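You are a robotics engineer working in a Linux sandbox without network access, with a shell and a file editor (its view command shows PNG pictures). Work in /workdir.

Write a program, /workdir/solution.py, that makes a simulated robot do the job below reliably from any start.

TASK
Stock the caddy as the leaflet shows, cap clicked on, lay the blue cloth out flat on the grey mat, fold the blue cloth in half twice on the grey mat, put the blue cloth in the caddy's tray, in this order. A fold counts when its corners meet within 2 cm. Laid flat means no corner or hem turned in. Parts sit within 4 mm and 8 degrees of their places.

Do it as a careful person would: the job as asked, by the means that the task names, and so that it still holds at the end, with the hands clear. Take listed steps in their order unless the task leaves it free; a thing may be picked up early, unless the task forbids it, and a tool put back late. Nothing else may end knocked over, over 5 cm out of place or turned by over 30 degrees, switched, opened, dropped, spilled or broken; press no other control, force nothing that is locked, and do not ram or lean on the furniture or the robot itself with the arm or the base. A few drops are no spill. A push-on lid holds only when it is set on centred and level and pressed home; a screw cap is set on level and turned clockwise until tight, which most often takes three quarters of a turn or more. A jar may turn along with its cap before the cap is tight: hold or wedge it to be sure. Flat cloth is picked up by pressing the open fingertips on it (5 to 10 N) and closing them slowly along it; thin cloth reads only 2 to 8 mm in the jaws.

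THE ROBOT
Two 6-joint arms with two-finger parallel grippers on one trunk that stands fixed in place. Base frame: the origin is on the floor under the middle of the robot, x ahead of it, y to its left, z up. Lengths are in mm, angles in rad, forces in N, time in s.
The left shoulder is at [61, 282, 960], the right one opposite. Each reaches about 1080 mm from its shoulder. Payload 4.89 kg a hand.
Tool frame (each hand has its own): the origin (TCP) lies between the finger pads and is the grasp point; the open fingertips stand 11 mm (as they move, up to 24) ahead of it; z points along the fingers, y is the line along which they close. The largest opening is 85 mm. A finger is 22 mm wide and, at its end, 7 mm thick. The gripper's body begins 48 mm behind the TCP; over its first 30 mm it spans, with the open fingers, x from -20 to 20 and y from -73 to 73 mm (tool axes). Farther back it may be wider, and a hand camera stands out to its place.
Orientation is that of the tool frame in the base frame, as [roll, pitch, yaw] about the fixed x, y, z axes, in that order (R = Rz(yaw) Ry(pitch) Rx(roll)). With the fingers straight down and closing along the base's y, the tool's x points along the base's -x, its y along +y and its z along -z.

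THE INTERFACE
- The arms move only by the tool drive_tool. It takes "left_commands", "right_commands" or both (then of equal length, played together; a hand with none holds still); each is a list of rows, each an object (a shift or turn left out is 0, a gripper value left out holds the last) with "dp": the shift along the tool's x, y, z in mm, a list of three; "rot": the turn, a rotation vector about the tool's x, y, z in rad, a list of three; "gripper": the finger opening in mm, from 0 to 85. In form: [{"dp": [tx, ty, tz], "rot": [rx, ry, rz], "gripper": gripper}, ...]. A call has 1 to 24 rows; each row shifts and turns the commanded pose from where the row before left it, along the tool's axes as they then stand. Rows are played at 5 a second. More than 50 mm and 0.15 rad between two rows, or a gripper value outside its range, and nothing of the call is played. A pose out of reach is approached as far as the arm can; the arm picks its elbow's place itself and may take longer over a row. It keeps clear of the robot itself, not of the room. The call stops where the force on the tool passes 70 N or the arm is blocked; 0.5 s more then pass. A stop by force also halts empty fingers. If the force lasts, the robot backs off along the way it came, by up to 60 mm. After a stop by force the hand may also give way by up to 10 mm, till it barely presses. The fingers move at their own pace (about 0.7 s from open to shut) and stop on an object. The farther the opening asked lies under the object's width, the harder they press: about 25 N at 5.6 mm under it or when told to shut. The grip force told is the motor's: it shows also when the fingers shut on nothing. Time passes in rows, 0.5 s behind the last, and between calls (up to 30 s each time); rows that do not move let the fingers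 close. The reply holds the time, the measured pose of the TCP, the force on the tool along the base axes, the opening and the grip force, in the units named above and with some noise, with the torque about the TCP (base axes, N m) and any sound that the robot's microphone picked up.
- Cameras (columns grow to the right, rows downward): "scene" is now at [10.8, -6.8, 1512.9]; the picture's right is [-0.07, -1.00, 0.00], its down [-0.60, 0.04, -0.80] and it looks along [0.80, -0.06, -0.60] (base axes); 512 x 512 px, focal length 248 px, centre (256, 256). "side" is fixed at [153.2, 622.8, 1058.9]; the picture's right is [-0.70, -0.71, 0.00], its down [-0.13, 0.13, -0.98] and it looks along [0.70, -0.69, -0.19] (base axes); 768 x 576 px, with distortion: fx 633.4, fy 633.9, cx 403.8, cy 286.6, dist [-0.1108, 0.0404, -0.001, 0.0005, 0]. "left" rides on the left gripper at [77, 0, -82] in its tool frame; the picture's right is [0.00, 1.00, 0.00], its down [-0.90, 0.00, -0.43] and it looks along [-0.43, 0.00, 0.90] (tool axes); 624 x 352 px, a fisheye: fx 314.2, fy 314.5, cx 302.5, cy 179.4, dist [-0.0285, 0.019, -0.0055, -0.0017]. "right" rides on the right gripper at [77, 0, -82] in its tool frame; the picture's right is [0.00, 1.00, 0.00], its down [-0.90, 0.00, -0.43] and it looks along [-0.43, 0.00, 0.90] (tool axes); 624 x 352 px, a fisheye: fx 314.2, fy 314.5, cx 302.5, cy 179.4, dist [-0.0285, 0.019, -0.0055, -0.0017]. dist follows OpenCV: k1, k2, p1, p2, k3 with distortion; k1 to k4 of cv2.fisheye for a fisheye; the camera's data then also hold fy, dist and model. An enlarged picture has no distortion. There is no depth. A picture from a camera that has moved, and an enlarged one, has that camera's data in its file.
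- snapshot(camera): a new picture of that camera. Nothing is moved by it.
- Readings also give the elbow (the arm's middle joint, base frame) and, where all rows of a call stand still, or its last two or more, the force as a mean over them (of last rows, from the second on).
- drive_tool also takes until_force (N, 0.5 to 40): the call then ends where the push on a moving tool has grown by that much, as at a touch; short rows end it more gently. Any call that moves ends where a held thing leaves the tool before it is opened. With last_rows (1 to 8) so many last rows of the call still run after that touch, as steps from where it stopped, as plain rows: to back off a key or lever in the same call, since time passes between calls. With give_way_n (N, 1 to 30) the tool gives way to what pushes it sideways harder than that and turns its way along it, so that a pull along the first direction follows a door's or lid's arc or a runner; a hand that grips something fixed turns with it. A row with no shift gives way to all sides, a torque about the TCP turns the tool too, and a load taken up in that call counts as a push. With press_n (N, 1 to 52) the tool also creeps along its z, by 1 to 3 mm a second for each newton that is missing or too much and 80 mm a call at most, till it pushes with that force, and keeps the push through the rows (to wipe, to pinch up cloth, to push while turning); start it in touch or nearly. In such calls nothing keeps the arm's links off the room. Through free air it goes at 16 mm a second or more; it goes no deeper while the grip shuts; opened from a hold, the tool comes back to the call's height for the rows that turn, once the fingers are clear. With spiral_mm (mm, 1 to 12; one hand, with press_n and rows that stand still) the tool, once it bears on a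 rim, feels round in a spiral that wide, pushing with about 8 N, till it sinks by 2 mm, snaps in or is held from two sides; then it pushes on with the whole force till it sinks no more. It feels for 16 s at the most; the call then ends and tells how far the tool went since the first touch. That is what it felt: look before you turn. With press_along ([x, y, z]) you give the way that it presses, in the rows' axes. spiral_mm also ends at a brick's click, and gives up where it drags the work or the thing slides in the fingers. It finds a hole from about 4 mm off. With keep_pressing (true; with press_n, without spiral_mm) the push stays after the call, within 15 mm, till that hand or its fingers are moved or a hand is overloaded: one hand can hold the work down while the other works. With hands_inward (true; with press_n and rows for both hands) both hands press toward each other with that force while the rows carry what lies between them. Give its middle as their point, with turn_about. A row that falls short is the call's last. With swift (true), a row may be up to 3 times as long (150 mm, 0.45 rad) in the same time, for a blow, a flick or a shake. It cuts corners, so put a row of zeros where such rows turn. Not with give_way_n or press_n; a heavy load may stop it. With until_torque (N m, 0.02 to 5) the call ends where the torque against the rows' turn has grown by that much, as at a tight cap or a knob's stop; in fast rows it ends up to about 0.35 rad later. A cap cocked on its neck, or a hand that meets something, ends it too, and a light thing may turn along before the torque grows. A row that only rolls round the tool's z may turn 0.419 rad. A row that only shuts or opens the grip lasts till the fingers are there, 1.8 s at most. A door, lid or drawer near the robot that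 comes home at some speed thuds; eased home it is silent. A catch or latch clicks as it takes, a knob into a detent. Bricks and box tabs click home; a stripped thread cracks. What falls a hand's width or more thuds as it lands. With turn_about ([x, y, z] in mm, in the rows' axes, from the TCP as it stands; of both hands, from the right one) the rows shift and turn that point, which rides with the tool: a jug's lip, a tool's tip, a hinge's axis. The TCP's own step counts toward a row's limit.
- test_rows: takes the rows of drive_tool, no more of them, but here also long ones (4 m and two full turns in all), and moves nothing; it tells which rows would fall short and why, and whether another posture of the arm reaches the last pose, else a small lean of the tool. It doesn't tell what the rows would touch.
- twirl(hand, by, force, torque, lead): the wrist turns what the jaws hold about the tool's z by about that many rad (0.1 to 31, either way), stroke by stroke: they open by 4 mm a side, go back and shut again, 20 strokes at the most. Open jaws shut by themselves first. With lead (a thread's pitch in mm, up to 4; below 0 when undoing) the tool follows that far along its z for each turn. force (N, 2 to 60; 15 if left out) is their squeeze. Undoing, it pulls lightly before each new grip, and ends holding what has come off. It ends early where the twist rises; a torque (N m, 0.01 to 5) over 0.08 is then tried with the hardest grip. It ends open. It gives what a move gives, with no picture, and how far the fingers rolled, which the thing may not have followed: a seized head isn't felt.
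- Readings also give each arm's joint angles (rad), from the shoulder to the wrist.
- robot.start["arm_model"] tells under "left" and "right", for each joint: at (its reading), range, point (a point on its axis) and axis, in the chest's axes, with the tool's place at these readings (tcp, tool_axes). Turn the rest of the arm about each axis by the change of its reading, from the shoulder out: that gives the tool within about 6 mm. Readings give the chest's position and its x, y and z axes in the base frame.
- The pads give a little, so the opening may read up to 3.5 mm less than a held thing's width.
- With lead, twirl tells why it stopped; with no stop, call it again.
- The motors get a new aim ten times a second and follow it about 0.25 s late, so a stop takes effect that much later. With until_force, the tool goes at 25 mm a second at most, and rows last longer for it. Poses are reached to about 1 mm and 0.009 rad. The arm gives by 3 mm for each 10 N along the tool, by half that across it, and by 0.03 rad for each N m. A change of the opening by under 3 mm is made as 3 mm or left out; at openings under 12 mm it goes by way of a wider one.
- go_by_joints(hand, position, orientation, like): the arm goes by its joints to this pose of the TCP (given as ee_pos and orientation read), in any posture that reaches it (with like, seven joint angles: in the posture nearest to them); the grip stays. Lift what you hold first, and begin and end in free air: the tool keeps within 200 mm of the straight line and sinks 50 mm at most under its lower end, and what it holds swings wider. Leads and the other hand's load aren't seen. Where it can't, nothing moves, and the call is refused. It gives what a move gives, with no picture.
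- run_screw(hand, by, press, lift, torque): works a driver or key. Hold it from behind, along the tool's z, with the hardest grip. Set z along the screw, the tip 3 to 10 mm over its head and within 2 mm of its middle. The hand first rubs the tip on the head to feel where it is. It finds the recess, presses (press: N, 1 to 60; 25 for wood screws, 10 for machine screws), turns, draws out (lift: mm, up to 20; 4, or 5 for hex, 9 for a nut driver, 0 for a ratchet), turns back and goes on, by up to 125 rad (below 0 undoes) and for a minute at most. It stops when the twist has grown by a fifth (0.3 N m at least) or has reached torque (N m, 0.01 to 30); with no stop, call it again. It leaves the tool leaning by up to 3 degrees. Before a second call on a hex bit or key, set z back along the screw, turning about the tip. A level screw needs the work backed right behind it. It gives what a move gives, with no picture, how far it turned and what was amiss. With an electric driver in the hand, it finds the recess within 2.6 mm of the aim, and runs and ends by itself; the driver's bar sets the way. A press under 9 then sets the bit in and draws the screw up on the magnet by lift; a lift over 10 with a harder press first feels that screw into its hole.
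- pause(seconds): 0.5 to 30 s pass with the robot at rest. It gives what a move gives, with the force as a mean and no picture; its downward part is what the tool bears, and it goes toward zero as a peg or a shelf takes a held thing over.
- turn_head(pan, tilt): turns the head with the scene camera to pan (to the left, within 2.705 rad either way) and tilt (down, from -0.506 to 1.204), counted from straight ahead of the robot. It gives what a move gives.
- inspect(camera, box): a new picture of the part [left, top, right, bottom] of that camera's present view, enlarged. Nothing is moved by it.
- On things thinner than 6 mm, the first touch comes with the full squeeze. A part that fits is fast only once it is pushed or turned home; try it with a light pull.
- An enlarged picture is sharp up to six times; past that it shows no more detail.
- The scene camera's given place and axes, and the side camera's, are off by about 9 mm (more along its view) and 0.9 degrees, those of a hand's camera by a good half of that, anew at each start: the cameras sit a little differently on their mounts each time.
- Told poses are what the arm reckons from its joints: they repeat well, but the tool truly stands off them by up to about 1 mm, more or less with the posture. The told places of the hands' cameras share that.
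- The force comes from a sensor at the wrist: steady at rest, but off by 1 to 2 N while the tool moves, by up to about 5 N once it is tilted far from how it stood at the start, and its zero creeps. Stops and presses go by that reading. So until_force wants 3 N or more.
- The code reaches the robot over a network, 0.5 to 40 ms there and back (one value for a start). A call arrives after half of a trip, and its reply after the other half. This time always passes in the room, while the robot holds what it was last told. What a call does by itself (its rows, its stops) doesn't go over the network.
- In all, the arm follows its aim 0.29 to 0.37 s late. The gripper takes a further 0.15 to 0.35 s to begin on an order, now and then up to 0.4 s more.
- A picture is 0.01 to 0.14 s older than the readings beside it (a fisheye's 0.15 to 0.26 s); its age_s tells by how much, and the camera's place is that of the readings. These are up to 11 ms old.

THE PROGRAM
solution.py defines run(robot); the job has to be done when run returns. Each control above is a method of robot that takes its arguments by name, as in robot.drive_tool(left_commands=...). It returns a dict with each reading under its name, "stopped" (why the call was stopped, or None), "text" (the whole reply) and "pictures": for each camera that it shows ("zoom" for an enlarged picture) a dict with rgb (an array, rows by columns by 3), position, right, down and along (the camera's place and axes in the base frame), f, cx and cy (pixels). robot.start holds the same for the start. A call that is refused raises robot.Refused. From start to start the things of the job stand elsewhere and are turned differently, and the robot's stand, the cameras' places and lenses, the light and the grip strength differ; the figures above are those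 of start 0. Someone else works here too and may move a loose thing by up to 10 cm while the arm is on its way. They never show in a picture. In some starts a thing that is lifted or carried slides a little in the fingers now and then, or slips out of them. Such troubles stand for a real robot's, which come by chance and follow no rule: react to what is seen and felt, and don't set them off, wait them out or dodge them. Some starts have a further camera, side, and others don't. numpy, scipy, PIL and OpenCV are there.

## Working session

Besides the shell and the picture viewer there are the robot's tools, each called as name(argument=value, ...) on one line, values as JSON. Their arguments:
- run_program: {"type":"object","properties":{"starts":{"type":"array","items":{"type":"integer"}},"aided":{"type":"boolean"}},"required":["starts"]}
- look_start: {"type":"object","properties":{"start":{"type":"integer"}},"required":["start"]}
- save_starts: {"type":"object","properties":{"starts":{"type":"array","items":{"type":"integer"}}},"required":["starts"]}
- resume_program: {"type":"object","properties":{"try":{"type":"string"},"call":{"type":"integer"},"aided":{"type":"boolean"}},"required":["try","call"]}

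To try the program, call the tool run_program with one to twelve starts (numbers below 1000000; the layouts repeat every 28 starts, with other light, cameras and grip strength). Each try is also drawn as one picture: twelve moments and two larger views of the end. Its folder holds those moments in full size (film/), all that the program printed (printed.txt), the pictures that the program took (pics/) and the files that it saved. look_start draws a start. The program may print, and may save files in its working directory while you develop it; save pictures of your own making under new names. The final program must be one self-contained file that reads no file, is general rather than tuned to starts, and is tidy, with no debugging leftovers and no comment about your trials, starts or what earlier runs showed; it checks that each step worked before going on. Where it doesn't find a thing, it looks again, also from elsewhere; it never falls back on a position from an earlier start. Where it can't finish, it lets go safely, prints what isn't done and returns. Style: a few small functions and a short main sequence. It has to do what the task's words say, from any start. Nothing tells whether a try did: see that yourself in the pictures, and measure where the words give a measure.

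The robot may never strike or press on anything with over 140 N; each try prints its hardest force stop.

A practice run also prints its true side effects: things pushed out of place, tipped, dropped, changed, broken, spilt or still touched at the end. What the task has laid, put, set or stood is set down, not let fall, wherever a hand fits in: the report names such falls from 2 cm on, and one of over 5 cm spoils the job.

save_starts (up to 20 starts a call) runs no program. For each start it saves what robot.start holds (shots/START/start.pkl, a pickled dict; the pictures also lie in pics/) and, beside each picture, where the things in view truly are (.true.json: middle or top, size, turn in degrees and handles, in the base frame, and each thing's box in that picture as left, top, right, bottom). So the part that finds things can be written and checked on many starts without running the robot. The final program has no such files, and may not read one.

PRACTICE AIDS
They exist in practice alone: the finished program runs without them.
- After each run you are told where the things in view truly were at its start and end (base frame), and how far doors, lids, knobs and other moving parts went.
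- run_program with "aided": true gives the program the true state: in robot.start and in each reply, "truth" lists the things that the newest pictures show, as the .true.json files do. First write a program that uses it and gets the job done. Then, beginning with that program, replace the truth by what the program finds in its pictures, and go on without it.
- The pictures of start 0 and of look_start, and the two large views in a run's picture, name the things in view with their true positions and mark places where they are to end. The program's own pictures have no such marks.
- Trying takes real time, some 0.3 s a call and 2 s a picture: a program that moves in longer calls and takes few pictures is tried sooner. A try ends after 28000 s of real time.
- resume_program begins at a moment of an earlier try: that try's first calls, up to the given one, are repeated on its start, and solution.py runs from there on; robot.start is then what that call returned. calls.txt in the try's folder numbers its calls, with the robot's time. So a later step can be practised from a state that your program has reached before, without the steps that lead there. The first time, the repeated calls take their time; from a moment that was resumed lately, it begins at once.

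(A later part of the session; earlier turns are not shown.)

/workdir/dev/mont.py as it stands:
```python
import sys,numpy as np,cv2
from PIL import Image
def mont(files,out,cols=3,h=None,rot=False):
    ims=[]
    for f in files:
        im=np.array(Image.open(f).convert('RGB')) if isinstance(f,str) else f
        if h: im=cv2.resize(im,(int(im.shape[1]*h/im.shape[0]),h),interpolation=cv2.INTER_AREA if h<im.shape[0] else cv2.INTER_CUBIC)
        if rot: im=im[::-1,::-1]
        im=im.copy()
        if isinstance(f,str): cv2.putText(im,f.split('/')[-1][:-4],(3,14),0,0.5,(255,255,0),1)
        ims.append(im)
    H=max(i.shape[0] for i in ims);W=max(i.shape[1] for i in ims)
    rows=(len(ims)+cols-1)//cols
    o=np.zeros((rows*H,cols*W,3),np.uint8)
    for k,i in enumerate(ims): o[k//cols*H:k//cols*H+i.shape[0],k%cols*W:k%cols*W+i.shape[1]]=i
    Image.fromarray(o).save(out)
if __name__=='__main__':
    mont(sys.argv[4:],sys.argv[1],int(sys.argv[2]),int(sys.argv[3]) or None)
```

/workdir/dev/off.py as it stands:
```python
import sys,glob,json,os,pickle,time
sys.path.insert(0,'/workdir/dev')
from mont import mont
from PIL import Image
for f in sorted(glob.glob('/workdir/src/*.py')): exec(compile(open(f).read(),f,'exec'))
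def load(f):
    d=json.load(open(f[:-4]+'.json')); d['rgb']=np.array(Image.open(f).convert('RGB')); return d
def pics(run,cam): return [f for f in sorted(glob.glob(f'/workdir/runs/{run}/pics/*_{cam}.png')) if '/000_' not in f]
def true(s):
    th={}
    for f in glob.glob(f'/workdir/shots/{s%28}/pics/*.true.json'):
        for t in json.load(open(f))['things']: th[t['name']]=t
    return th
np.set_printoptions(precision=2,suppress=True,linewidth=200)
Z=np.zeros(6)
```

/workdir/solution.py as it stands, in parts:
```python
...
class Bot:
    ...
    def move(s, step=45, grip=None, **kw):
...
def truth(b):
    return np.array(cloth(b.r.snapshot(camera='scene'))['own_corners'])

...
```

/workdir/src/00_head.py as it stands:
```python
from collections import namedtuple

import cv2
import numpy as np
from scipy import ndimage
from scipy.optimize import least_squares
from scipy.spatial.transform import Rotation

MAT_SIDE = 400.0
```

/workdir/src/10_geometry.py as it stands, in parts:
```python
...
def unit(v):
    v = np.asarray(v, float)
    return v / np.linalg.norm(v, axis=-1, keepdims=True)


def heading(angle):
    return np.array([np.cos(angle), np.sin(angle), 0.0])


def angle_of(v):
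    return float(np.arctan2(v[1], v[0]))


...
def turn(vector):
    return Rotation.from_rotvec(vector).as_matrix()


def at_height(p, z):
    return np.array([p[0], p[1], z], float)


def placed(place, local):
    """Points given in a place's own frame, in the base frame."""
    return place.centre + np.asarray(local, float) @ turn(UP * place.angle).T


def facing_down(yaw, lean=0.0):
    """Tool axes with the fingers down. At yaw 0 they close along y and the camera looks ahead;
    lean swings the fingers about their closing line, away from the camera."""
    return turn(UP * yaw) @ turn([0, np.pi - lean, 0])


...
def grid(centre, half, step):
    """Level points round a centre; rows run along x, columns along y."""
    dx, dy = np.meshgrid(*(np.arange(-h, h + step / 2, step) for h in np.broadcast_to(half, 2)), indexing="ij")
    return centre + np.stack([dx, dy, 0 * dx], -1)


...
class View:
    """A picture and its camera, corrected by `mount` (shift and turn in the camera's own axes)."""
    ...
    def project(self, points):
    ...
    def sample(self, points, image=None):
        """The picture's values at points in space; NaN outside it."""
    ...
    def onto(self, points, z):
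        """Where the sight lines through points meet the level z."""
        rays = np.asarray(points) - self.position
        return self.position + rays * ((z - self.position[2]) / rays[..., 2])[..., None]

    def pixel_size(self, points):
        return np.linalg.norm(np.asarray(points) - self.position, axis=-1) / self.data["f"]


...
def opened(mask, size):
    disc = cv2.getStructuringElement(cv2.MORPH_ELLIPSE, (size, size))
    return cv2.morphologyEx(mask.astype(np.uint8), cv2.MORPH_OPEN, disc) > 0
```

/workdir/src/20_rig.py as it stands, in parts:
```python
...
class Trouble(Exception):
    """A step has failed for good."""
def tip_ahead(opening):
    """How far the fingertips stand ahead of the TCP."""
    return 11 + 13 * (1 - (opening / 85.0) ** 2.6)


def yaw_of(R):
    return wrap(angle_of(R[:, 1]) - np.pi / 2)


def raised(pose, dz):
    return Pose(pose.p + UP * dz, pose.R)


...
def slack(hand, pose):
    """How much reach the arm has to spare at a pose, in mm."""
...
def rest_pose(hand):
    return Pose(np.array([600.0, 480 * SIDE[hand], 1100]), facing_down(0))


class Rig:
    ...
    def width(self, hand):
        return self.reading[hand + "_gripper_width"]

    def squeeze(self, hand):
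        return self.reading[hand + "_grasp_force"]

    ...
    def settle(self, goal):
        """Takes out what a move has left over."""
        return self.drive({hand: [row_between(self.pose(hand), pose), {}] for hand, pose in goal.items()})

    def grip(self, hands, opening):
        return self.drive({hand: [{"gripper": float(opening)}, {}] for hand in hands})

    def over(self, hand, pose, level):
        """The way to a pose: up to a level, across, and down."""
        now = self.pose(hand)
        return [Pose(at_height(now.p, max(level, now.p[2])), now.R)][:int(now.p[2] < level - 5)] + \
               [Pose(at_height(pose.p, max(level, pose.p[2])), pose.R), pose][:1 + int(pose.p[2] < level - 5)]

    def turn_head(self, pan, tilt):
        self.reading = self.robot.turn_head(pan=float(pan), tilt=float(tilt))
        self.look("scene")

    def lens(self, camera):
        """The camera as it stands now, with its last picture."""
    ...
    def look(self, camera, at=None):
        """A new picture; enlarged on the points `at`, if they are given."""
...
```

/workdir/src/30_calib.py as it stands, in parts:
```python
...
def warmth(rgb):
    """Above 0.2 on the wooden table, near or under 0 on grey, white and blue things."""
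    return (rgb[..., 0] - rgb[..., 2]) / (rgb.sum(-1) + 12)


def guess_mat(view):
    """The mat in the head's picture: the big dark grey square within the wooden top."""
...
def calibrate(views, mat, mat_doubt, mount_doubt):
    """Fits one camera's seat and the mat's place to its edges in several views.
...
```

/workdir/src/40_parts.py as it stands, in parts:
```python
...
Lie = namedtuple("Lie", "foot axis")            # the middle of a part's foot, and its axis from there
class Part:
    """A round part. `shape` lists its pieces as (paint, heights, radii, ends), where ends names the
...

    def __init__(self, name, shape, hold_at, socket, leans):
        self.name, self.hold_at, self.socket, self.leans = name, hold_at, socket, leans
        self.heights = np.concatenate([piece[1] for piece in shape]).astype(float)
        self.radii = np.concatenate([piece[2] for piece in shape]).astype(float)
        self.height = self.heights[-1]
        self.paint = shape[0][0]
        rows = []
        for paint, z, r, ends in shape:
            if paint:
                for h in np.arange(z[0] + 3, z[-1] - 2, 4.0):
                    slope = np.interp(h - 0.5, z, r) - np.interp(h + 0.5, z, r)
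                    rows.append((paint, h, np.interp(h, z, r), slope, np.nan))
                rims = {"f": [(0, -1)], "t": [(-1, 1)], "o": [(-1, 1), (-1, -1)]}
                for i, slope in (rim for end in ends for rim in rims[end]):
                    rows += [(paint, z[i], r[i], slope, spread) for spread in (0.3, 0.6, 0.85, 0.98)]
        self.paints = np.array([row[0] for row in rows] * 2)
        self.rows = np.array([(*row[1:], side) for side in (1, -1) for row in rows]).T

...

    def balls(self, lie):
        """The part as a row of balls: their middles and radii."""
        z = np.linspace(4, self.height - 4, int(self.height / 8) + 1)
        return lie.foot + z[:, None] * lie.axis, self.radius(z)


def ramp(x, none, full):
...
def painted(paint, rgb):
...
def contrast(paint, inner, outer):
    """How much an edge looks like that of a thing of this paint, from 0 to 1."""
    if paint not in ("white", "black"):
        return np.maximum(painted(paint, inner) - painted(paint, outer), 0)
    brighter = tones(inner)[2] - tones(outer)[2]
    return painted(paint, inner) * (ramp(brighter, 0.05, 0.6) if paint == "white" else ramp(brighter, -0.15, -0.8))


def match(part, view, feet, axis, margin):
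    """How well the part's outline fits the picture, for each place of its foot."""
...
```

```bash
cd /workdir; python3 - <<'E'
s=open('src/40_parts.py').read()
s=s.replace('''    def __init__(self, name, shape, hold_at, socket, leans):
        self.name, self.hold_at, self.socket, self.leans = name, hold_at, socket, leans
''','''    def __init__(self, name, shape, hold_at, socket, lean=0.0):
        self.name, self.shape, self.hold_at, self.socket, self.lean = name, shape, hold_at, socket, lean
''').replace('''        self.paint = shape[0][0]
''','''        self.width = 2 * self.radius(hold_at)
''')
s=s.replace('''        return lie.foot + z[:, None] * lie.axis, self.radius(z)

''','''        return np.column_stack([lie.foot + z[:, None] * lie.axis, self.radius(z)])

    def lying(self, angle):
        """How it lies on its side, counted from the table under the place where it is held."""
        slant = (self.radii.max() - self.radii[0]) / self.heights[np.argmax(self.radii)].clip(40)
        axis = unit(heading(angle) + UP * slant)
        return Lie(UP * self.radii[0] - at_height(axis * self.hold_at, 0), axis)


CLEANER = Part("screen cleaner", [("teal", [0, 62, 72], [14.8, 14.8, 11], "f"), ("white", [72, 82], [9.2, 9.2], ""),
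                                  ("white", [82, 91], [6, 6], "o")], hold_at=47, socket=0)
CAP = Part("sprayer cap", [("white", [0, 26], [12.5, 12.5], "fo")], hold_at=18, socket=0)
BLOWER = Part("dust blower", [("black", [0, 22], [11.7, 11.7], "f"),
                              ("red", [22, 32, 48, 64, 74, 78], [10, 20, 23.7, 20, 10.5, 8], ""),
                              ("black", [78, 112], [4.5, 1.5], "t")], hold_at=48, socket=1, lean=0.55)
BRUSH = Part("lens brush", [("black", [0, 58], [7, 7], "f"), (None, [58, 70, 86, 94], [7, 6, 8.5, 5.5], "")],
             hold_at=48, socket=2)
SWABS = Part("swab tube", [("yellow", [0, 70], [10, 10], "f"), ("white", [70, 82], [10.5, 10.5], "o")],
             hold_at=48, socket=3)
LEAFLET_ORDER = (CLEANER, CAP, BLOWER, BRUSH, SWABS)
SEARCH_ORDER = (BLOWER, CLEANER, SWABS, BRUSH, CAP)

''')
s+='''

def climb(score, start, stages):
    """Finds the best level point near `start`, on ever finer grids: stages of (reach, step, margin)."""
    for reach, step, margin in stages:
        points = grid(start, reach, step).reshape(-1, 3)
        scores = score(points, margin)
        start = points[np.argmax(scores)]
    return start, scores.max()


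def without(view, part, lies):
    """The view with those pieces of other parts blanked that have a paint of this part."""
    view = copy.copy(view)
    view.rgb = view.rgb.copy()
    for other, lie in lies.items():
        for paint, z, r, _ in other.shape:
            if other is not part and paint in part.paints and (len(part.shape) == 1 or paint == part.shape[0][0] != "black"):
                for h in np.linspace(z[0], z[-1], 8):
                    middle = lie.foot + lie.axis * h
                    size = (np.interp(h, z, r) + 3) / view.pixel_size(middle)
                    cv2.circle(view.rgb, view.project(middle).clip(-999, 9999).astype(int), int(size), (np.nan,) * 3, -1)
    return view


FINE = ((3, 1, 1.5), (1, 0.25, 1.0))


def find_standing(part, view, near, reach):
    foot, score = climb(lambda feet, margin: match(part, view, feet, UP, margin), near, ((reach, 3, 2.5), *FINE))
    return Lie(foot, UP), score


def find_lying(part, view, near, reach):
    def search(near, angles, stages):
        found = []
        for angle in angles:
            lie = part.lying(angle)
            found.append((*climb(lambda at, margin: match(part, view, at + lie.foot, lie.axis, margin), near, stages), angle))
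        return max(found, key=lambda item: item[1])

    near, _, angle = search(near, np.arange(0, 2 * np.pi, np.pi / 12), ((reach, 6, 4.0),))
    near, score, angle = search(near, angle + np.arange(-0.2, 0.21, 0.04), ((6, 2, 2.5), *FINE))
    lie = part.lying(angle)
    return Lie(near + lie.foot, lie.axis), score
'''
open('src/40_parts.py','w').write(s)
s=open('src/00_head.py').read()
s='import copy\n'+s
open('src/00_head.py','w').write(s)
E
cat > src/45_caddy.py <<'E'
# ---------------------------------------------------------------- finding the caddy

# The caddy's own frame: the origin is on the table under the middle of the tray, the sockets lie along +x.
TRAY_SIDE, FLOOR, RIM = 210.0, 4.0, 26.0
SOCKETS = np.array([[133, 82, RIM], [133, 20, RIM], [133, -36, RIM], [133, -85, RIM]])
SOCKET_RADII = ((16, 20.5), (13, 17.3), (8, 12.2), (11, 15.2))


def rims_match(view, centres, angle, margin, sockets):
    """How well the sockets' bright rims fit the picture, for each place of the caddy."""
    ring = np.array([heading(a) for a in np.linspace(0, 2 * np.pi, 20, endpoint=False)])
    total = 0
    for k in sockets:
        middle = centres[:, None] + turn(UP * angle) @ SOCKETS[k]
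        for radius, out in zip(SOCKET_RADII[k], (-1, 1)):
            rim, beside = (view.sample(middle + ring * (radius + out * d)) for d in (-min(margin, 2), margin))
            total = total + np.nansum(contrast("white", rim, beside), -1)
    return total / (2 * len(ring) * len(sockets))


def find_rims(view, caddy, reach, sockets):
    """The caddy's place by the rims of some of its sockets, and how well they fit."""
    pivot = SOCKETS[list(sockets)].mean(0) * [1, 1, 0]
    near, angle = placed(caddy, pivot), caddy.angle
    swing = min(0.5, reach / 100) * (len(sockets) > 1)
    for turns, stage in ((np.arange(-swing, swing + 0.01, 0.04), (reach, 3, 3.0)),
                         (np.arange(-4, 5) * 0.008 * (swing > 0), (3, 1, 1.5)), ([0], (1, 0.25, 0.8))):
        found = [(*climb(lambda at, margin: rims_match(view, at - turn(UP * a) @ pivot, a, margin, sockets),
                         near, [stage]), a) for a in angle + np.unique(turns)]
        near, score, angle = max(found, key=lambda item: item[1])
    return Place(near - turn(UP * angle) @ pivot, angle), score


def find_caddy(view, near, reach):
    """The caddy in a wide view: a white square of the tray's size with the sockets along one side."""
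    points = grid(near + UP * 12, reach, 3)
    rgb = np.nan_to_num(view.sample(points))
    pale = painted("white", rgb) > 0.5
    bright = pale & (rgb[..., 2] > 0.7 * np.percentile(rgb[pale, 2], 90)) if pale.any() else pale
    count, labels = cv2.connectedComponents(opened(bright, 21).astype(np.uint8))
    found = []
    for k in range(1, count):
        box = cv2.minAreaRect(points[labels == k][:, :2].astype(np.float32))
        if all(0.7 < side / TRAY_SIDE < 1.3 for side in box[1]):
            corners = cv2.boxPoints(box)
            found += [find_rims(view, Place(at_height(box[0], near[2]), angle_of(corners[i] - corners[i - 1])), 21, range(4))
                      for i in range(4)]
    return max(found, key=lambda item: item[1], default=(None, 0.0))
E
cat > /tmp/c6.py <<'E'
exec(open('/workdir/dev/off.py').read())
M=pickle.load(open('dev/mounts010.pkl','rb'))
S=[0,1,3,4,6,9,10,11,17,18,20,22]
for s in S:
    t=time.time()
    v=View(load(f'runs/010_start{s}/pics/004_scene.png'),M[(s,'scene')])
    c,sc=find_caddy(v,np.array([850,-400,740.]),270)
    v=View(load(f'runs/010_start{s}/pics/029_right.png'),M[(s,'right')])
    c2,sc2=find_rims(v,Place(np.array([770,-360,740.]),0.05),30,range(4))
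    print(s,c,round(sc,2),c2,round(sc2,2),round(time.time()-t,1))
E
python3 /tmp/c6.py
```

```text
0 Place(centre=array([ 772.22, -371.8 ,  740.  ]), angle=np.float64(0.006000000000000047)) 0.09 Place(centre=array([ 776.63, -372.27,  740.  ]), angle=np.float64(-0.010000000000000106)) 0.6 0.9
1 Place(centre=array([ 773.11, -371.36,  740.  ]), angle=np.float64(-0.017999999999999954)) 0.18 Place(centre=array([ 775.08, -373.58,  740.  ]), angle=np.float64(-0.002000000000000106)) 0.59 0.9
3 Place(centre=array([ 749.95, -363.61,  740.  ]), angle=np.float64(0.014000000000000047)) 0.05 Place(centre=array([ 775.83, -372.58,  740.  ]), angle=np.float64(-0.002000000000000106)) 0.59 0.9
4 Place(centre=array([ 773.95, -371.61,  740.  ]), angle=np.float64(0.014000000000000047)) 0.1 Place(centre=array([ 774.38, -371.52,  740.  ]), angle=np.float64(-0.010000000000000106)) 0.61 0.9
6 Place(centre=array([ 774.22, -371.8 ,  740.  ]), angle=np.float64(0.006000000000000047)) 0.04 Place(centre=array([ 776.08, -372.08,  740.  ]), angle=np.float64(-0.002000000000000106)) 0.55 0.9
9 Place(centre=array([ 773.26, -369.73,  740.  ]), angle=np.float64(-0.001999999999999953)) 0.07 Place(centre=array([ 776.38, -372.77,  740.  ]), angle=np.float64(-0.010000000000000106)) 0.49 0.9
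10 Place(centre=array([ 774.11, -368.61,  740.  ]), angle=np.float64(-0.017999999999999954)) 0.06 Place(centre=array([ 776.43, -369.95,  740.  ]), angle=np.float64(-0.018000000000000106)) 0.5 1.0
11 Place(centre=array([ 775.51, -373.48,  740.  ]), angle=np.float64(-0.001999999999999953)) 0.16 Place(centre=array([ 777.33, -373.33,  740.  ]), angle=np.float64(-0.002000000000000106)) 0.61 1.0
17 Place(centre=array([ 772.43, -375.68,  740.  ]), angle=np.float64(0.022000000000000047)) 0.13 Place(centre=array([ 775.38, -373.02,  740.  ]), angle=np.float64(-0.010000000000000106)) 0.59 0.9
18 Place(centre=array([ 771.26, -373.48,  740.  ]), angle=np.float64(-0.001999999999999953)) 0.16 Place(centre=array([ 777.08, -373.08,  740.  ]), angle=np.float64(-0.002000000000000106)) 0.6 1.0
20 Place(centre=array([ 771.74, -371.48,  740.  ]), angle=np.float64(-0.033999999999999954)) 0.05 Place(centre=array([ 774.83, -372.33,  740.  ]), angle=np.float64(-0.002000000000000106)) 0.66 1.2
22 Place(centre=array([ 771.42, -365.54,  740.  ]), angle=np.float64(-0.025999999999999954)) 0.04 Place(centre=array([ 775.18, -371.2 ,  740.  ]), angle=np.float64(-0.018000000000000106)) 0.53 1.3
```

```bash
cd /workdir; python3 - <<'E'
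s=open('src/40_parts.py').read()
a=s.index('def without(');b=s.index('FINE = ')
s=s[:a]+'''def without(view, balls):
    """The view with some balls blanked out."""
    view = copy.copy(view)
    view.rgb = view.rgb.copy()
    for *middle, radius in balls:
        size = (radius + 3) / view.pixel_size(middle)
        cv2.circle(view.rgb, view.project(middle).clip(-999, 9999).astype(int), int(size), (np.nan,) * 3, -1)
    return view


'''+s[b:]
a=s.index('    def balls(');b=s.index('    def lying(')
s=s[:a]+'''    def balls(self, lie, paint=None):
        """The part, or its pieces of one paint, as balls: rows of x, y, z and radius."""
        return [(*(lie.foot + h * lie.axis), np.interp(h, z, r)) for own, z, r, _ in self.shape
                if paint in (own, None) for h in np.linspace(z[0] + 3, z[-1] - 3, 2 + (z[-1] - z[0]) // 10)]

'''+s[b:]
s=s.replace('''        self.width = 2''','''        self.paint = shape[0][0]
        self.width = 2''')
open('src/40_parts.py','w').write(s)
E
cat > src/50_room.py <<'E'
# ---------------------------------------------------------------- what is on the table

HOVER = 150.0                                   # TCP over the table, with the fingers clear of all parts


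class Room:
    def __init__(self, mat):
        self.mat = mat
        self.level = mat.centre[2]
        self.caddy = None
        self.lies = {}                          # where each part was last seen or put
        self.seated = []
        self.walls, self.heap = [], []          # balls for the leaflet, and for the cloth

    def balls(self, but=None, paint=None):
        parts = [ball for part, lie in self.lies.items() if part is not but for ball in part.balls(lie, paint)]
        if self.caddy is None or paint not in ("white", None):
            return parts
        return parts + [(*placed(self.caddy, at - UP * 10), radii[1]) for at, radii in zip(SOCKETS, SOCKET_RADII)]

    def level_at(self, p):
        """The height of what lies under a point: the table, or the tray's floor."""
        inside = self.caddy and max(abs((p - self.caddy.centre) @ turn(UP * self.caddy.angle))[:2]) < TRAY_SIDE / 2
        return self.level + FLOOR * bool(inside)


def rest(rig, *hands):
    """Takes hands up and out of the head's view."""
    ways = {hand: rig.over(hand, rest_pose(hand), 940) for hand in hands or HANDS
            if np.linalg.norm(rig.pose(hand).p - rest_pose(hand).p) > 20}
    for hand, way in ways.items():
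        rig.move(hand, *way, step=48)


def camera_over(hand, target, height, yaws):
    """A pose in reach from which the hand's camera sees a point in the middle of its picture."""
    poses = []
    for lean in (0.0, 0.2, 0.4, 0.6):
        for yaw in yaws:
            R = facing_down(yaw, lean)
            sight = R @ unit([-0.3, 0, 1])
            poses.append(Pose(target + sight * height / sight[2] - R @ [77, 0, -82], R))
    return next((pose for pose in poses if slack(hand, pose) > 0 and pose.p[0] > 450), None)


def sightings(rig, room, first=None):
    """Yields views of the table, each with the middle and reach of the patch that it shows:
    from the head, and then from the hands."""
    patches = [room.mat.centre + [40, dy, 0] for dy in (400, 0, -400, 800)]
    if first is not None:
        patches.sort(key=lambda patch: np.linalg.norm(patch - first))
    rest(rig)
    for patch in patches:
        yield rig.look("scene", at=grid(patch + UP * 20, 270, 270)), patch, 270
    for patch in patches:
        hand = "left" if patch[1] > 0 else "right"
        for yaw in (0.0, -SIDE[hand]):
            pose = camera_over(hand, patch, 400, [yaw])
            if pose and rig.move(hand, *rig.over(hand, pose, room.level + 250), grip=85):
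                rig.settle({hand: pose})
                yield rig.look(hand), patch, 270
        rest(rig, hand)


def note_clutter(room, view, patch, reach):
    """Notes the cloth, and the foot of whatever else stands on the table, as things to keep clear of."""
    points = grid(patch, reach, 6)
    rgb = view.sample(points)
    blue = painted("blue", rgb) > 0.5
    on_mat = abs((points - room.mat.centre) @ turn(UP * room.mat.angle))[..., :2].max(-1) < MAT_SIDE / 2 + 8
    other = opened((warmth(rgb) < 0.14) & ~blue & ~on_mat, 9)
    foot = other & ~np.roll(other, 1, 0) & (np.linalg.norm(points - room.caddy.centre, axis=-1) > 210)
    foot[0] = False
    heap = view.onto(points[opened(blue, 3)][::3], room.level + 22)
    room.heap = [b for b in room.heap if max(abs(b[:2] - patch[:2])) > reach] + [np.r_[p, 10] for p in heap]
    room.walls = [b for b in room.walls if max(abs(b[:2] - patch[:2])) > reach] + \
                 [np.r_[p + UP * z, 4] for p in points[foot][::2] for z in range(10, 270, 30)]


def spot(room, part, view, near, reach, lying=False):
    """Looks for a loose part in one view, and notes it where it is found."""
    view = without(view, room.balls(but=part, paint=part.paint))
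    near = at_height(near, room.level_at(near))
    lie, score = find_standing(part, view, near, reach)
    if lying and score < 0.7:
        lie, score = max((lie, score + 0.1), find_lying(part, view, near, reach), key=lambda item: item[1])
    trace("spot", part.name, lie, score)
    if score > 0.45:
        room.lies[part] = lie
    return score > 0.45


def survey(rig, room, wanted):
    """Looks over the table till the wanted parts are found."""
    first = room.lies[wanted[0]].foot if wanted[0] in room.lies else None
    missing = [part for part in SEARCH_ORDER if part in wanted]
    for part in missing:
        room.lies.pop(part, None)
    for view, patch, reach in sightings(rig, room, first):
        if view.position[2] > 1400:
            note_clutter(room, view, patch, reach)
        missing = [part for part in missing if not spot(room, part, view, patch, reach, lying=True)]
        if not missing:
            return
    raise Trouble("not found: " + ", ".join(part.name for part in missing))


def survey_caddy(rig, room):
    first = room.caddy.centre if room.caddy else room.mat.centre - [0, 400, 0]
    for view, patch, reach in sightings(rig, room, first):
        caddy, score = find_caddy(view, patch, reach)
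        trace("caddy", caddy, score)
        if score > 0.12:
            room.caddy = caddy
            return
    raise Trouble("the caddy is not found")


def touch_table(rig, hand, spot):
    """The table's height, felt with the shut fingertips."""
    start = Pose(spot + UP * (tip_ahead(0) + 45), facing_down(0))
    rig.move(hand, *rig.over(hand, start, spot[2] + 220), grip=0)
    for depth, step in ((100, 5), (8, 1)):
        rig.move(hand, raised(rig.pose(hand), -depth), step=step, until_force=4)
        if not rig.reading["stopped"]:
            raise Trouble("the table is not felt")
        level = rig.pose(hand).p[2] - tip_ahead(0) + 0.3 * max(0, rig.reading[hand + "_wrist_force"][2])
        rig.move(hand, raised(rig.pose(hand), 4))
    return level


def get_bearings(rig):
    """Finds the mat and the table's height, and by them how the three cameras truly sit."""
    rest(rig)
    for pan, tilt in ((-0.05, 0.72), (0.3, 0.6), (-0.4, 0.6), (0, 0.95)):
        rig.turn_head(pan, tilt)
        mat = guess_mat(rig.lens("scene"))
        if mat is not None:
            break
    else:
        raise Trouble("the mat is not found")
    overview = rig.look("scene", at=grid(mat.centre, 270, 270))
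    _, mat, _ = calibrate([overview], mat, [100, 100, 50, 0.3], (3, 0.005))
    mat = Place(at_height(mat.centre, touch_table(rig, "right", placed(mat, (-80, -60, 0)))), mat.angle)
    found = []
    for hand in ("right", "left"):
        views, s = [], SIDE[hand]
        for dx, dy, height, yaw in ((-90, 0, 290, 0), (-150, -120, 165, 1.57), (-150, 160, 165, -1.57),
                                    (30, 150, 165, -2.6), (40, 140, 165, 0)):
            pose = Pose(placed(mat, (dx, s * dy, height)), facing_down(s * yaw))
            if slack(hand, pose) > 0 and rig.move(hand, *rig.over(hand, pose, mat.centre[2] + HOVER), grip=85, step=48):
                rig.settle({hand: pose})
                views.append(rig.look(hand))
        rest(rig, hand)
        rig.mounts[hand], place, support = calibrate(views, mat, [50, 50, 0.3, 0.1], (5, 0.009))
        trace("calib", hand, rig.mounts[hand], place, support)
        if support < 100:
            raise Trouble("the mat's edges are not seen")
        found.append(place)
    mat = Place(at_height(np.mean([place.centre for place in found], 0), mat.centre[2]),
                np.mean([place.angle for place in found]))
    rig.mounts["scene"], _, _ = calibrate([overview], mat, [0.3, 0.3, 0.3, 0.001], (9, 0.016))
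    return Room(mat)
E
cat > src/60_stock.py <<'E'
# ---------------------------------------------------------------- stocking the caddy

Hold = namedtuple("Hold", "hand part lie")      # a part in a hand, and its lie in the tool's frame
YAWS = np.arange(-10, 11) * np.pi / 12


def hand_boxes(opening):
    """One half (y > 0) of the gripper and its camera, as low and high corners in the tool's frame."""
    w = opening / 2
    return np.array([[-11, w, 8, 11, w + 9, 24], [-12, w, -14, 12, w + 17, 8], [-20, w, -48, 20, 45 + 0.7 * w, -14],
                     [-20, 0, -90, 20, 76, -46], [-42, 0, -260, 42, 42, -85], [40, 0, -125, 100, 35, -75],
                     [-52, 0, -125, 0, 30, -78]]).reshape(-1, 2, 3)


def lowest_points(pose, opening):
    """The height of the lowest point of each of the hand's boxes."""
    up = pose.R[2] * [1, -np.sign(pose.R[2, 1]), 1]
    return pose.p[2] + (hand_boxes(opening) * up).min(1).sum(-1)


def clearance(pose, opening, balls):
    """How far the hand stays from some balls as it comes straight down to a pose."""
    if not len(balls):
        return np.inf
    balls, boxes = np.asarray(balls), hand_boxes(opening)
    local = (balls[:, :3] - pose.p - UP * np.arange(0, 81, 20)[:, None, None]) @ pose.R
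    local[..., 1] = abs(local[..., 1])
    outside = np.maximum(boxes[:, 0] - local[..., None, :], local[..., None, :] - boxes[:, 1]).clip(0)
    return (np.linalg.norm(outside, axis=-1) - balls[:, 3:]).min()


def roomiest(room, hand, part, choices):
    """Of (pose, cost) choices for handling a part, the one in reach that keeps best clear of things."""
    opening, best, least = part.width + 18, None, np.inf
    hard = room.balls(but=part) + room.walls
    for pose, cost in choices:
        hover = Pose(at_height(pose.p, max(room.level + HOVER, pose.p[2] + 60)), pose.R)
        if cost - 25 > least or min(slack(hand, pose), slack(hand, hover)) < 0 or abs(yaw_of(pose.R)) > 2.65:
            continue
        free = min(clearance(pose, opening, hard), lowest_points(pose, opening)[2:].min() - room.level - 5)
        cost -= min(free, 15) + min(clearance(pose, opening, room.heap), 10)
        if free > 3 and cost < least:
            best, least = pose, cost
    return best


def plan_grasp(room, hand, part, leans):
    """A pose for taking a part; the leans are counted from the part's axis."""
    lie = room.lies[part]
    frame = turn(UP * angle_of(lie.axis)) @ turn([0, np.arccos(lie.axis[2]), 0])
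    point, choices = lie.foot + lie.axis * part.hold_at, []
    for lean in leans:
        for yaw in YAWS if lie.axis[2] > 0.9 else (0, np.pi):
            R = frame @ facing_down(yaw, lean)
            pose = Pose(point - 8 * R[:, 2], R)
            sunk = room.level_at(point) + 2.5 - lowest_points(pose, part.width + 18)[0]
            if sunk < 18:
                choices.append((raised(pose, max(sunk, 0)), 8 * abs(lean) + 3 * (lean < 0) + abs(yaw_of(R))))
    return roomiest(room, hand, part, choices)


def upright_poses(hold, foot, yaws):
    """Poses of the hand that stand the held part on a point."""
    _, side, _ = across = np.eye(3)[1] - hold.lie.axis * hold.lie.axis[1]
    R = np.array([np.cross(unit(across), hold.lie.axis), unit(across), hold.lie.axis])
    return [Pose(foot - turn(UP * yaw) @ R @ hold.lie.foot, turn(UP * yaw) @ R) for yaw in yaws]


def close_look(rig, room, hand, part):
    """Finds a part, and its neighbours, with the camera of the hand that hovers over it."""
    near = room.lies[part].foot
    view = rig.look(hand, at=grid(near + UP * 40, 70, 70))
    lying = room.lies[part].axis[2] < 0.9
    for other in SEARCH_ORDER:
        if other is not part and other in room.lies and other not in room.seated and room.lies[other].axis[2] > 0.9:
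            if np.linalg.norm(room.lies[other].foot - near) < 110:
                spot(room, other, view, room.lies[other].foot, 6)
    return spot(room, part, view, near, 30 if lying else 9, lying)


def take(rig, room, hand, part, leans):
    """Picks a part up a little; returns the hold, or None if it has to be looked for again."""
    opening = part.width + 18
    for _ in range(3):
        grasp = plan_grasp(room, hand, part, leans)
        if grasp is None:
            return None
        hover = Pose(at_height(grasp.p, room.level + HOVER), grasp.R)
        if np.linalg.norm(rig.pose(hand).p - hover.p) < 12 and np.allclose(rig.pose(hand).R, hover.R, atol=0.3):
            break
        rig.move(hand, *rig.over(hand, hover, hover.p[2]), grip=opening)
        rig.settle({hand: hover})
        if not close_look(rig, room, hand, part):
            return None
    else:
        return None
    trace("grasp", hand, part.name, grasp.p, yaw_of(grasp.R), grasp.R[2])
    rig.move(hand, hover)
    rig.move(hand, raised(grasp, 45), step=25)
    rig.settle({hand: raised(grasp, 45)})
    if rig.move(hand, grasp, step=5, until_force=7):
        rig.grip([hand], part.width - 8)
        if abs(rig.width(hand) - part.width + 1) < 4.5 and rig.squeeze(hand) > 8:
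            now, lie = rig.pose(hand), room.lies.pop(part)
            return Hold(hand, part, Lie((lie.foot - now.p) @ now.R * [1, 0, 1], unit(lie.axis @ now.R * [1, 0, 1])))
    let_go(rig, room, hand, opening)
    return None


def let_go(rig, room, hand, opening):
    rig.grip([hand], opening)
    now = rig.pose(hand)
    rig.move(hand, raised(now, 30), Pose(at_height(now.p, max(room.level + HOVER, now.p[2] + 60)), now.R), step=20)


def holding(rig, hold):
    return rig.width(hold.hand) > hold.part.width - 6 and rig.squeeze(hold.hand) > 5


def carry(rig, room, hold, goal):
    """Carries a part to over a pose, no higher than the things on the way need."""
    start, foot = rig.pose(hold.hand), goal.p + goal.R @ hold.lie.foot
    way = np.linspace(start.p, goal.p, 30)
    tops = [z + r for *xy, z, r in room.balls() + room.heap if np.linalg.norm(way[:, :2] - xy, axis=1).min() < r + 100]
    lift = max([room.level + RIM, foot[2], *tops]) + 15 - foot[2]
    level = goal.p[2] + max(lift, 30) + 30 * (start.R[2] @ hold.lie.axis < 0.9)
    rig.move(hold.hand, Pose(at_height(start.p, level), start.R), Pose(at_height(goal.p, level), goal.R), step=25)
    return holding(rig, hold)


def lower(rig, hold, goal, above, force):
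    """Lowers the held part till it touches; tells how far over the goal that was."""
    rig.move(hold.hand, raised(goal, above), step=15)
    rig.settle({hold.hand: raised(goal, above)})
    rig.move(hold.hand, raised(goal, -12), step=3, until_force=force)
    return rig.pose(hold.hand).p[2] - goal.p[2]


def free_spot(room):
    """A place on the mat that both hands reach, well away from the other parts."""
    spots = [placed(room.mat, (dx, dy, 0)) for dx in (-80, -150, -10) for dy in (30, -50, 110)]
    things = np.array([ball[:3] for ball in room.balls() + room.heap] + [np.zeros(3)])
    return max(spots, key=lambda p: min(110, np.linalg.norm((things - p)[:, :2], axis=1).min()))


def stand_on_mat(rig, room, hold):
    foot, now = free_spot(room), rig.pose(hold.hand)
    choices = [(pose, abs(yaw_of(pose.R) - yaw_of(now.R))) for pose in upright_poses(hold, foot, YAWS)]
    goal = roomiest(room, hold.hand, hold.part, choices) or choices[len(YAWS) // 2][0]
    if carry(rig, room, hold, goal):
        trace("stand", lower(rig, hold, goal, 25, 4))
    room.lies[hold.part] = Lie(foot, UP)
    let_go(rig, room, hold.hand, hold.part.width + 18)


def check_caddy(rig, room):
    """Measures the caddy's place by its empty sockets, with the right hand's camera."""
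    empty = [k for k in range(4) if k not in [part.socket for part in room.seated]]
    view = rig.look("right", at=grid(placed(room.caddy, SOCKETS[empty].mean(0)), 100, 100))
    caddy, score = find_rims(view, room.caddy, 9, empty)
    trace("rims", caddy, score)
    if score > 0.3:
        room.caddy = caddy
    return score > 0.3


def seat(rig, room, hold):
    """Puts the held part into its socket, or the cap on the cleaner."""
    part = hold.part
    depth = RIM - FLOOR

    def goal():
        foot = placed(room.caddy, SOCKETS[part.socket] - UP * depth) + UP * 72 * (part is CAP)
        return upright_poses(hold, foot, [room.caddy.angle + np.pi / 2])[0]

    if not carry(rig, room, hold, raised(goal(), 70)):
        return False
    rig.settle({hold.hand: rig.pose(hold.hand)})
    check_caddy(rig, room)
    gap = lower(rig, hold, goal(), depth + 15, 30 if part is CAP else 6)
    trace("seat", part.name, gap, goal().p)
    let_go(rig, room, hold.hand, part.width + 14)
    room.lies[part] = Lie(goal().p + goal().R @ hold.lie.foot, UP)
    room.seated.append(part)
    return True


def stock_part(rig, room, part):
    """Brings one part to its place; what only the left hand reaches goes by way of the mat."""
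    leans = [lean for lean in (0, 0.3, 0.55, 0.8, -0.3, -0.55, -0.8, 1.0, -1.0) if abs(lean) >= part.lean]
    for _ in range(8):
        standing = room.lies[part].axis[2] > 0.9
        if standing and plan_grasp(room, "right", part, [part.lean]):
            rest(rig, "left")
            hold = take(rig, room, "right", part, [part.lean])
            if hold and seat(rig, room, hold):
                return
        else:
            hand = next((hand for hand in HANDS if plan_grasp(room, hand, part, leans)), None)
            if hand is None:
                raise Trouble("no way to take the " + part.name)
            rest(rig, *(other for other in HANDS if other != hand))
            hold = take(rig, room, hand, part, leans)
            if hold:
                stand_on_mat(rig, room, hold)
                continue
        survey(rig, room, [other for other in LEAFLET_ORDER if other not in room.seated])
    raise Trouble("the " + part.name + " is not in its place")


def stock_caddy(rig, room):
    survey_caddy(rig, room)
    survey(rig, room, LEAFLET_ORDER)
    for part in LEAFLET_ORDER:
        stock_part(rig, room, part)
E
cat > dev/spy.py <<'E'

# ---------------------------------------------------------------- dev only
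import time as _time, pickle as _pickle, traceback as _tb, sys as _sys
np.set_printoptions(precision=2, suppress=True, linewidth=200)
_LOG = []
def _fmt(a):
    if isinstance(a, (float, np.floating)): return f"{a:.3f}"
    if isinstance(a, tuple): return "(" + ", ".join(_fmt(x) for x in a) + ")"
    return str(a)
def trace(*a):
    with open("log.txt", "a") as f: f.write("## " + " ".join(_fmt(x) for x in a) + "\n")
class Spy:
    def __init__(s, robot):
        s.r = robot; s.start = robot.start; s.Refused = robot.Refused; s.n = 0; s.truth = {}
        open("log.txt", "w").close(); s.note(robot.start)
    def note(s, r):
        out = ""
        for t in r.get("truth", []) or []:
            key = [t.get(k) for k in ("centre", "tilt", "own_corners", "lies_open", "top_z") if k in t]
            if s.truth.get(t["name"], [None])[0] != key and key: out += f"      T {t['name']} {key}\n"
            s.truth[t["name"]] = (key, t)
        return out
    def __getattr__(s, name):
        def call(**kw):
            s.n += 1
            r = getattr(s.r, name)(**kw)
            line = f"{s.n} {r.get('time_s')} {name} " + str({k: (len(v) if 'commands' in k else v) for k, v in kw.items()})
            for h in ("left", "right"):
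                if h + "_commands" in kw or kw.get("hand") == h:
                    line += f" {h[0]}{r[h+'_ee_pos']} F{r[h+'_wrist_force']} w{r[h+'_gripper_width']} g{r[h+'_grasp_force']}"
            if name not in ("snapshot", "inspect"):
                note = r["text"].split("time_s")[0].strip()
                extra = {k: v for k, v in r.items() if k not in s.start and k != "truth"}
                if note or r["stopped"] or extra: line += f" !! {r['stopped']} | {note if note != r['stopped'] else ''} {extra or ''}"
            with open("log.txt", "a") as f: f.write(line + "\n" + s.note(r))
            return r
        return call
E
cat > /tmp/m1.py <<'E'
def run(robot):
    rig = Rig(Spy(robot))
    try:
        room = get_bearings(rig)
        stock_caddy(rig, room)
        rest(rig)
        rig.look("scene", at=grid(room.caddy.centre + [80, 0, 40], 150, 150))
        print("done", rig.reading["time_s"])
    except Trouble as e:
        print("trouble", e)
E
cat > dev/build.sh <<'E'
#!/bin/bash
# usage: build.sh main.py
cd /workdir; : > solution.py
for f in src/*.py dev/spy.py "$@"; do cat $f >> solution.py; printf "\n\n" >> solution.py; done
python3 -c "import ast;ast.parse(open('solution.py').read())"; wc -l solution.py
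E
chmod +x dev/build.sh; dev/build.sh /tmp/m1.py
sed -i 's/^np.set_print/def trace(*a): pass\nnp.set_print/' dev/off.py
cat > /tmp/c7.py <<'E'
exec(open('/workdir/dev/off.py').read())
for s in range(28):
    T=true(s); room=Room(Place(np.array([825,-50,740.]),0.)); room.caddy=Place(np.array([775,-372,740.]),0.)
    for p in LEAFLET_ORDER: room.lies[p]=Lie(at_height(T[p.name]['centre'],740),UP)
    d=pickle.load(open(f'shots/{s}/start.pkl','rb'))
    note_clutter(room,View(d['pictures']['scene'],Z),np.array([865,350,740.]),270)
    out=f'{s:2d} w{len(room.walls)//9} h{len(room.heap)}'; t=time.time()
    for p in LEAFLET_ORDER:
        leans = [lean for lean in (0, 0.3, 0.55, 0.8, -0.3, -0.55, -0.8, 1.0, -1.0) if abs(lean) >= p.lean]
        g=plan_grasp(room,'left',p,leans)
        out+=' | None' if g is None else f' | y{yaw_of(g.R):5.2f} l{np.arcsin(-g.R[2,0]):5.2f} c{min(99,clearance(g,p.width+18,room.balls(but=p)+room.walls)):3.0f} {min(99,clearance(g,p.width+18,room.heap)):3.0f}'
        room.lies.pop(p)
    print(out,round(time.time()-t,1))
E
python3 /tmp/c7.py
```

```text
982 solution.py
 0 w5 h167 | y 0.00 l 0.00 c 29  30 | y 0.79 l 0.55 c  7  77 | y 1.05 l 0.55 c 17  45 | y 0.00 l 0.00 c 92  12 | y 0.00 l 0.00 c 99  99 0.4
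 1 w11 h160 | y-0.26 l 0.30 c 15  99 | y 1.31 l 0.30 c 24  10 | y 0.00 l 0.55 c 22  34 | y 0.00 l 0.30 c 78  71 | y 0.00 l 0.00 c 99  45 0.3
 2 w44 h149 | y 0.26 l 0.55 c  7  33 | y 0.52 l 0.30 c 14  56 | y 1.57 l 0.55 c  6  17 | y 0.00 l 0.00 c 74  18 | y 0.26 l 0.30 c 22  70 1.2
 3 w39 h143 | None | y-1.57 l 0.00 c 16   9 | y 0.00 l 0.55 c 39  35 | y 0.00 l 0.30 c 32  68 | None 0.5
 4 w22 h178 | y 0.79 l 0.00 c 14  13 | y 0.00 l 0.00 c 27  14 | y-0.79 l 0.55 c 17  34 | y 0.00 l 0.00 c 94  99 | y 0.26 l 0.00 c 27  99 0.3
 5 w29 h158 | y 0.79 l 0.00 c 20  97 | y 0.26 l 0.30 c 22  39 | y 0.00 l 0.55 c 24  35 | y 0.00 l 0.00 c 76  99 | y 0.52 l 0.30 c 23  99 0.3
 6 w21 h152 | y 0.79 l 0.00 c 16  98 | y-0.79 l 0.55 c 15  -7 | y 0.00 l 0.55 c 18  35 | y-0.26 l 0.00 c 98  11 | y 0.00 l 0.00 c 99  18 0.7
 7 w35 h151 | y-0.79 l 0.00 c 26  48 | y 2.09 l 0.00 c  9  27 | y 0.26 l 0.55 c 16  34 | y 0.00 l 0.00 c 99  11 | y 0.00 l 0.30 c 22  99 0.6
 8 w24 h152 | y-0.26 l 0.00 c 16   9 | y-0.26 l 0.30 c 15   8 | y-1.31 l 0.55 c  4  69 | y 0.00 l 0.00 c 21  46 | y 0.00 l 0.00 c 99  79 0.6
 9 w6 h162 | y-0.52 l 0.00 c 17  14 | y 0.52 l 0.00 c 24  37 | y 0.00 l 0.55 c 10  35 | y 0.00 l 0.30 c 51  76 | y-0.26 l 0.30 c 99  10 0.4
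10 w17 h139 | y 0.00 l 0.00 c 30  36 | y 0.00 l 0.30 c 21  39 | y 0.00 l 0.55 c 22  34 | y 0.00 l 0.30 c 89  79 | y 0.00 l 0.55 c 46  99 0.3
11 w18 h154 | y 0.79 l 0.55 c 10  99 | y-0.52 l 0.30 c 19  53 | y 0.00 l 0.55 c 41  35 | y 0.00 l 0.00 c 99  12 | y 0.00 l 0.30 c 99  99 0.4
12 w24 h157 | y-0.26 l 0.30 c 19  99 | y 0.26 l 0.00 c 13  15 | y-0.52 l 0.55 c  5  38 | y 0.26 l 0.00 c 15  46 | y 0.00 l 0.00 c 89  81 0.5
13 w19 h127 | y 0.26 l 0.00 c 18  99 | y 0.26 l 0.00 c 16  -0 | y 0.00 l 0.55 c 61  35 | y 0.00 l 0.30 c 49  72 | y 0.00 l 0.30 c 86  99 0.6
14 w21 h154 | y 0.26 l 0.00 c 16  65 | y 0.00 l 0.00 c 53  19 | y 0.00 l 0.55 c 26  36 | y-0.26 l 0.30 c 15  99 | y 0.00 l 0.00 c 56  99 0.3
15 w22 h145 | y 0.79 l 0.00 c 20  40 | y-0.79 l 0.00 c 16  41 | y-0.52 l 0.55 c 31  87 | y 0.00 l 0.30 c 40  71 | y 0.00 l 0.00 c 99  32 0.3
16 w14 h106 | y 0.26 l 0.30 c 18   7 | y 0.26 l 0.00 c 24  13 | y 0.52 l 0.55 c 16  28 | y 0.00 l 0.30 c 98  67 | y 0.00 l 0.00 c 99  39 0.4
17 w39 h170 | y 0.52 l 0.55 c 12  27 | y 1.05 l 0.30 c 20  58 | y 0.26 l 0.55 c  8  85 | y 0.00 l 0.00 c 22  85 | y 0.00 l 0.00 c 34  34 0.8
18 w35 h157 | y 0.00 l 0.00 c 24  59 | y 0.79 l 0.30 c  9  71 | y-0.26 l 0.55 c 16  38 | y 0.00 l 0.30 c 30  89 | y 0.00 l 0.00 c 74  99 0.6
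19 w18 h159 | y 1.05 l 0.00 c 19  50 | y 0.00 l 0.00 c 36  10 | y 0.00 l 0.55 c 28  35 | y 0.00 l 0.30 c 86  73 | y 0.00 l 0.55 c 45  99 0.3
20 w15 h179 | y 0.00 l 0.55 c 15   3 | None | y-0.79 l 0.55 c 20  21 | None | y-1.31 l 0.80 c 14  68 0.7
21 w4 h150 | y 0.00 l 0.00 c 35  45 | y 0.00 l 0.30 c 18  39 | y-0.79 l 0.55 c 17  62 | y 0.00 l 0.30 c 99  70 | y 0.00 l 0.00 c 99  99 0.1
22 w14 h134 | y 0.00 l 0.55 c 19  99 | y 1.05 l 0.55 c 24  99 | y 1.05 l 0.55 c 17  79 | y 0.00 l 0.00 c 87  45 | y 0.00 l 0.00 c 99  99 0.1
23 w28 h152 | y-0.52 l 0.00 c 23  76 | y 0.00 l 0.00 c 32  19 | y 2.09 l-0.55 c 10  99 | y 0.00 l 0.00 c 75  99 | y 1.05 l 0.55 c 18  93 0.5
24 w13 h147 | y-1.31 l 0.55 c 16  99 | y 0.00 l 0.00 c 29  16 | y-0.52 l 0.55 c 17  35 | y 0.00 l 0.30 c 90  69 | y 0.00 l 0.00 c 99  57 0.3
25 w9 h180 | y 0.00 l 0.00 c 37  67 | y-0.52 l 0.30 c 36  46 | y 0.00 l 0.55 c 22  83 | y 0.00 l 0.00 c 99  15 | y 0.00 l 0.00 c 99  44 0.3
26 w10 h152 | y 1.05 l 0.00 c 13  95 | y 0.00 l 0.00 c 21  10 | y 0.00 l 0.55 c 41  35 | y 0.00 l 0.30 c 99  69 | y 0.00 l 0.00 c 99  99 0.3
27 w9 h153 | y 2.36 l 0.30 c 15  11 | y 2.09 l 0.00 c 14  30 | y-1.83 l 0.55 c 15  40 | y 0.00 l 0.30 c 38  74 | y-0.26 l 0.00 c 99   8 0.4
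```

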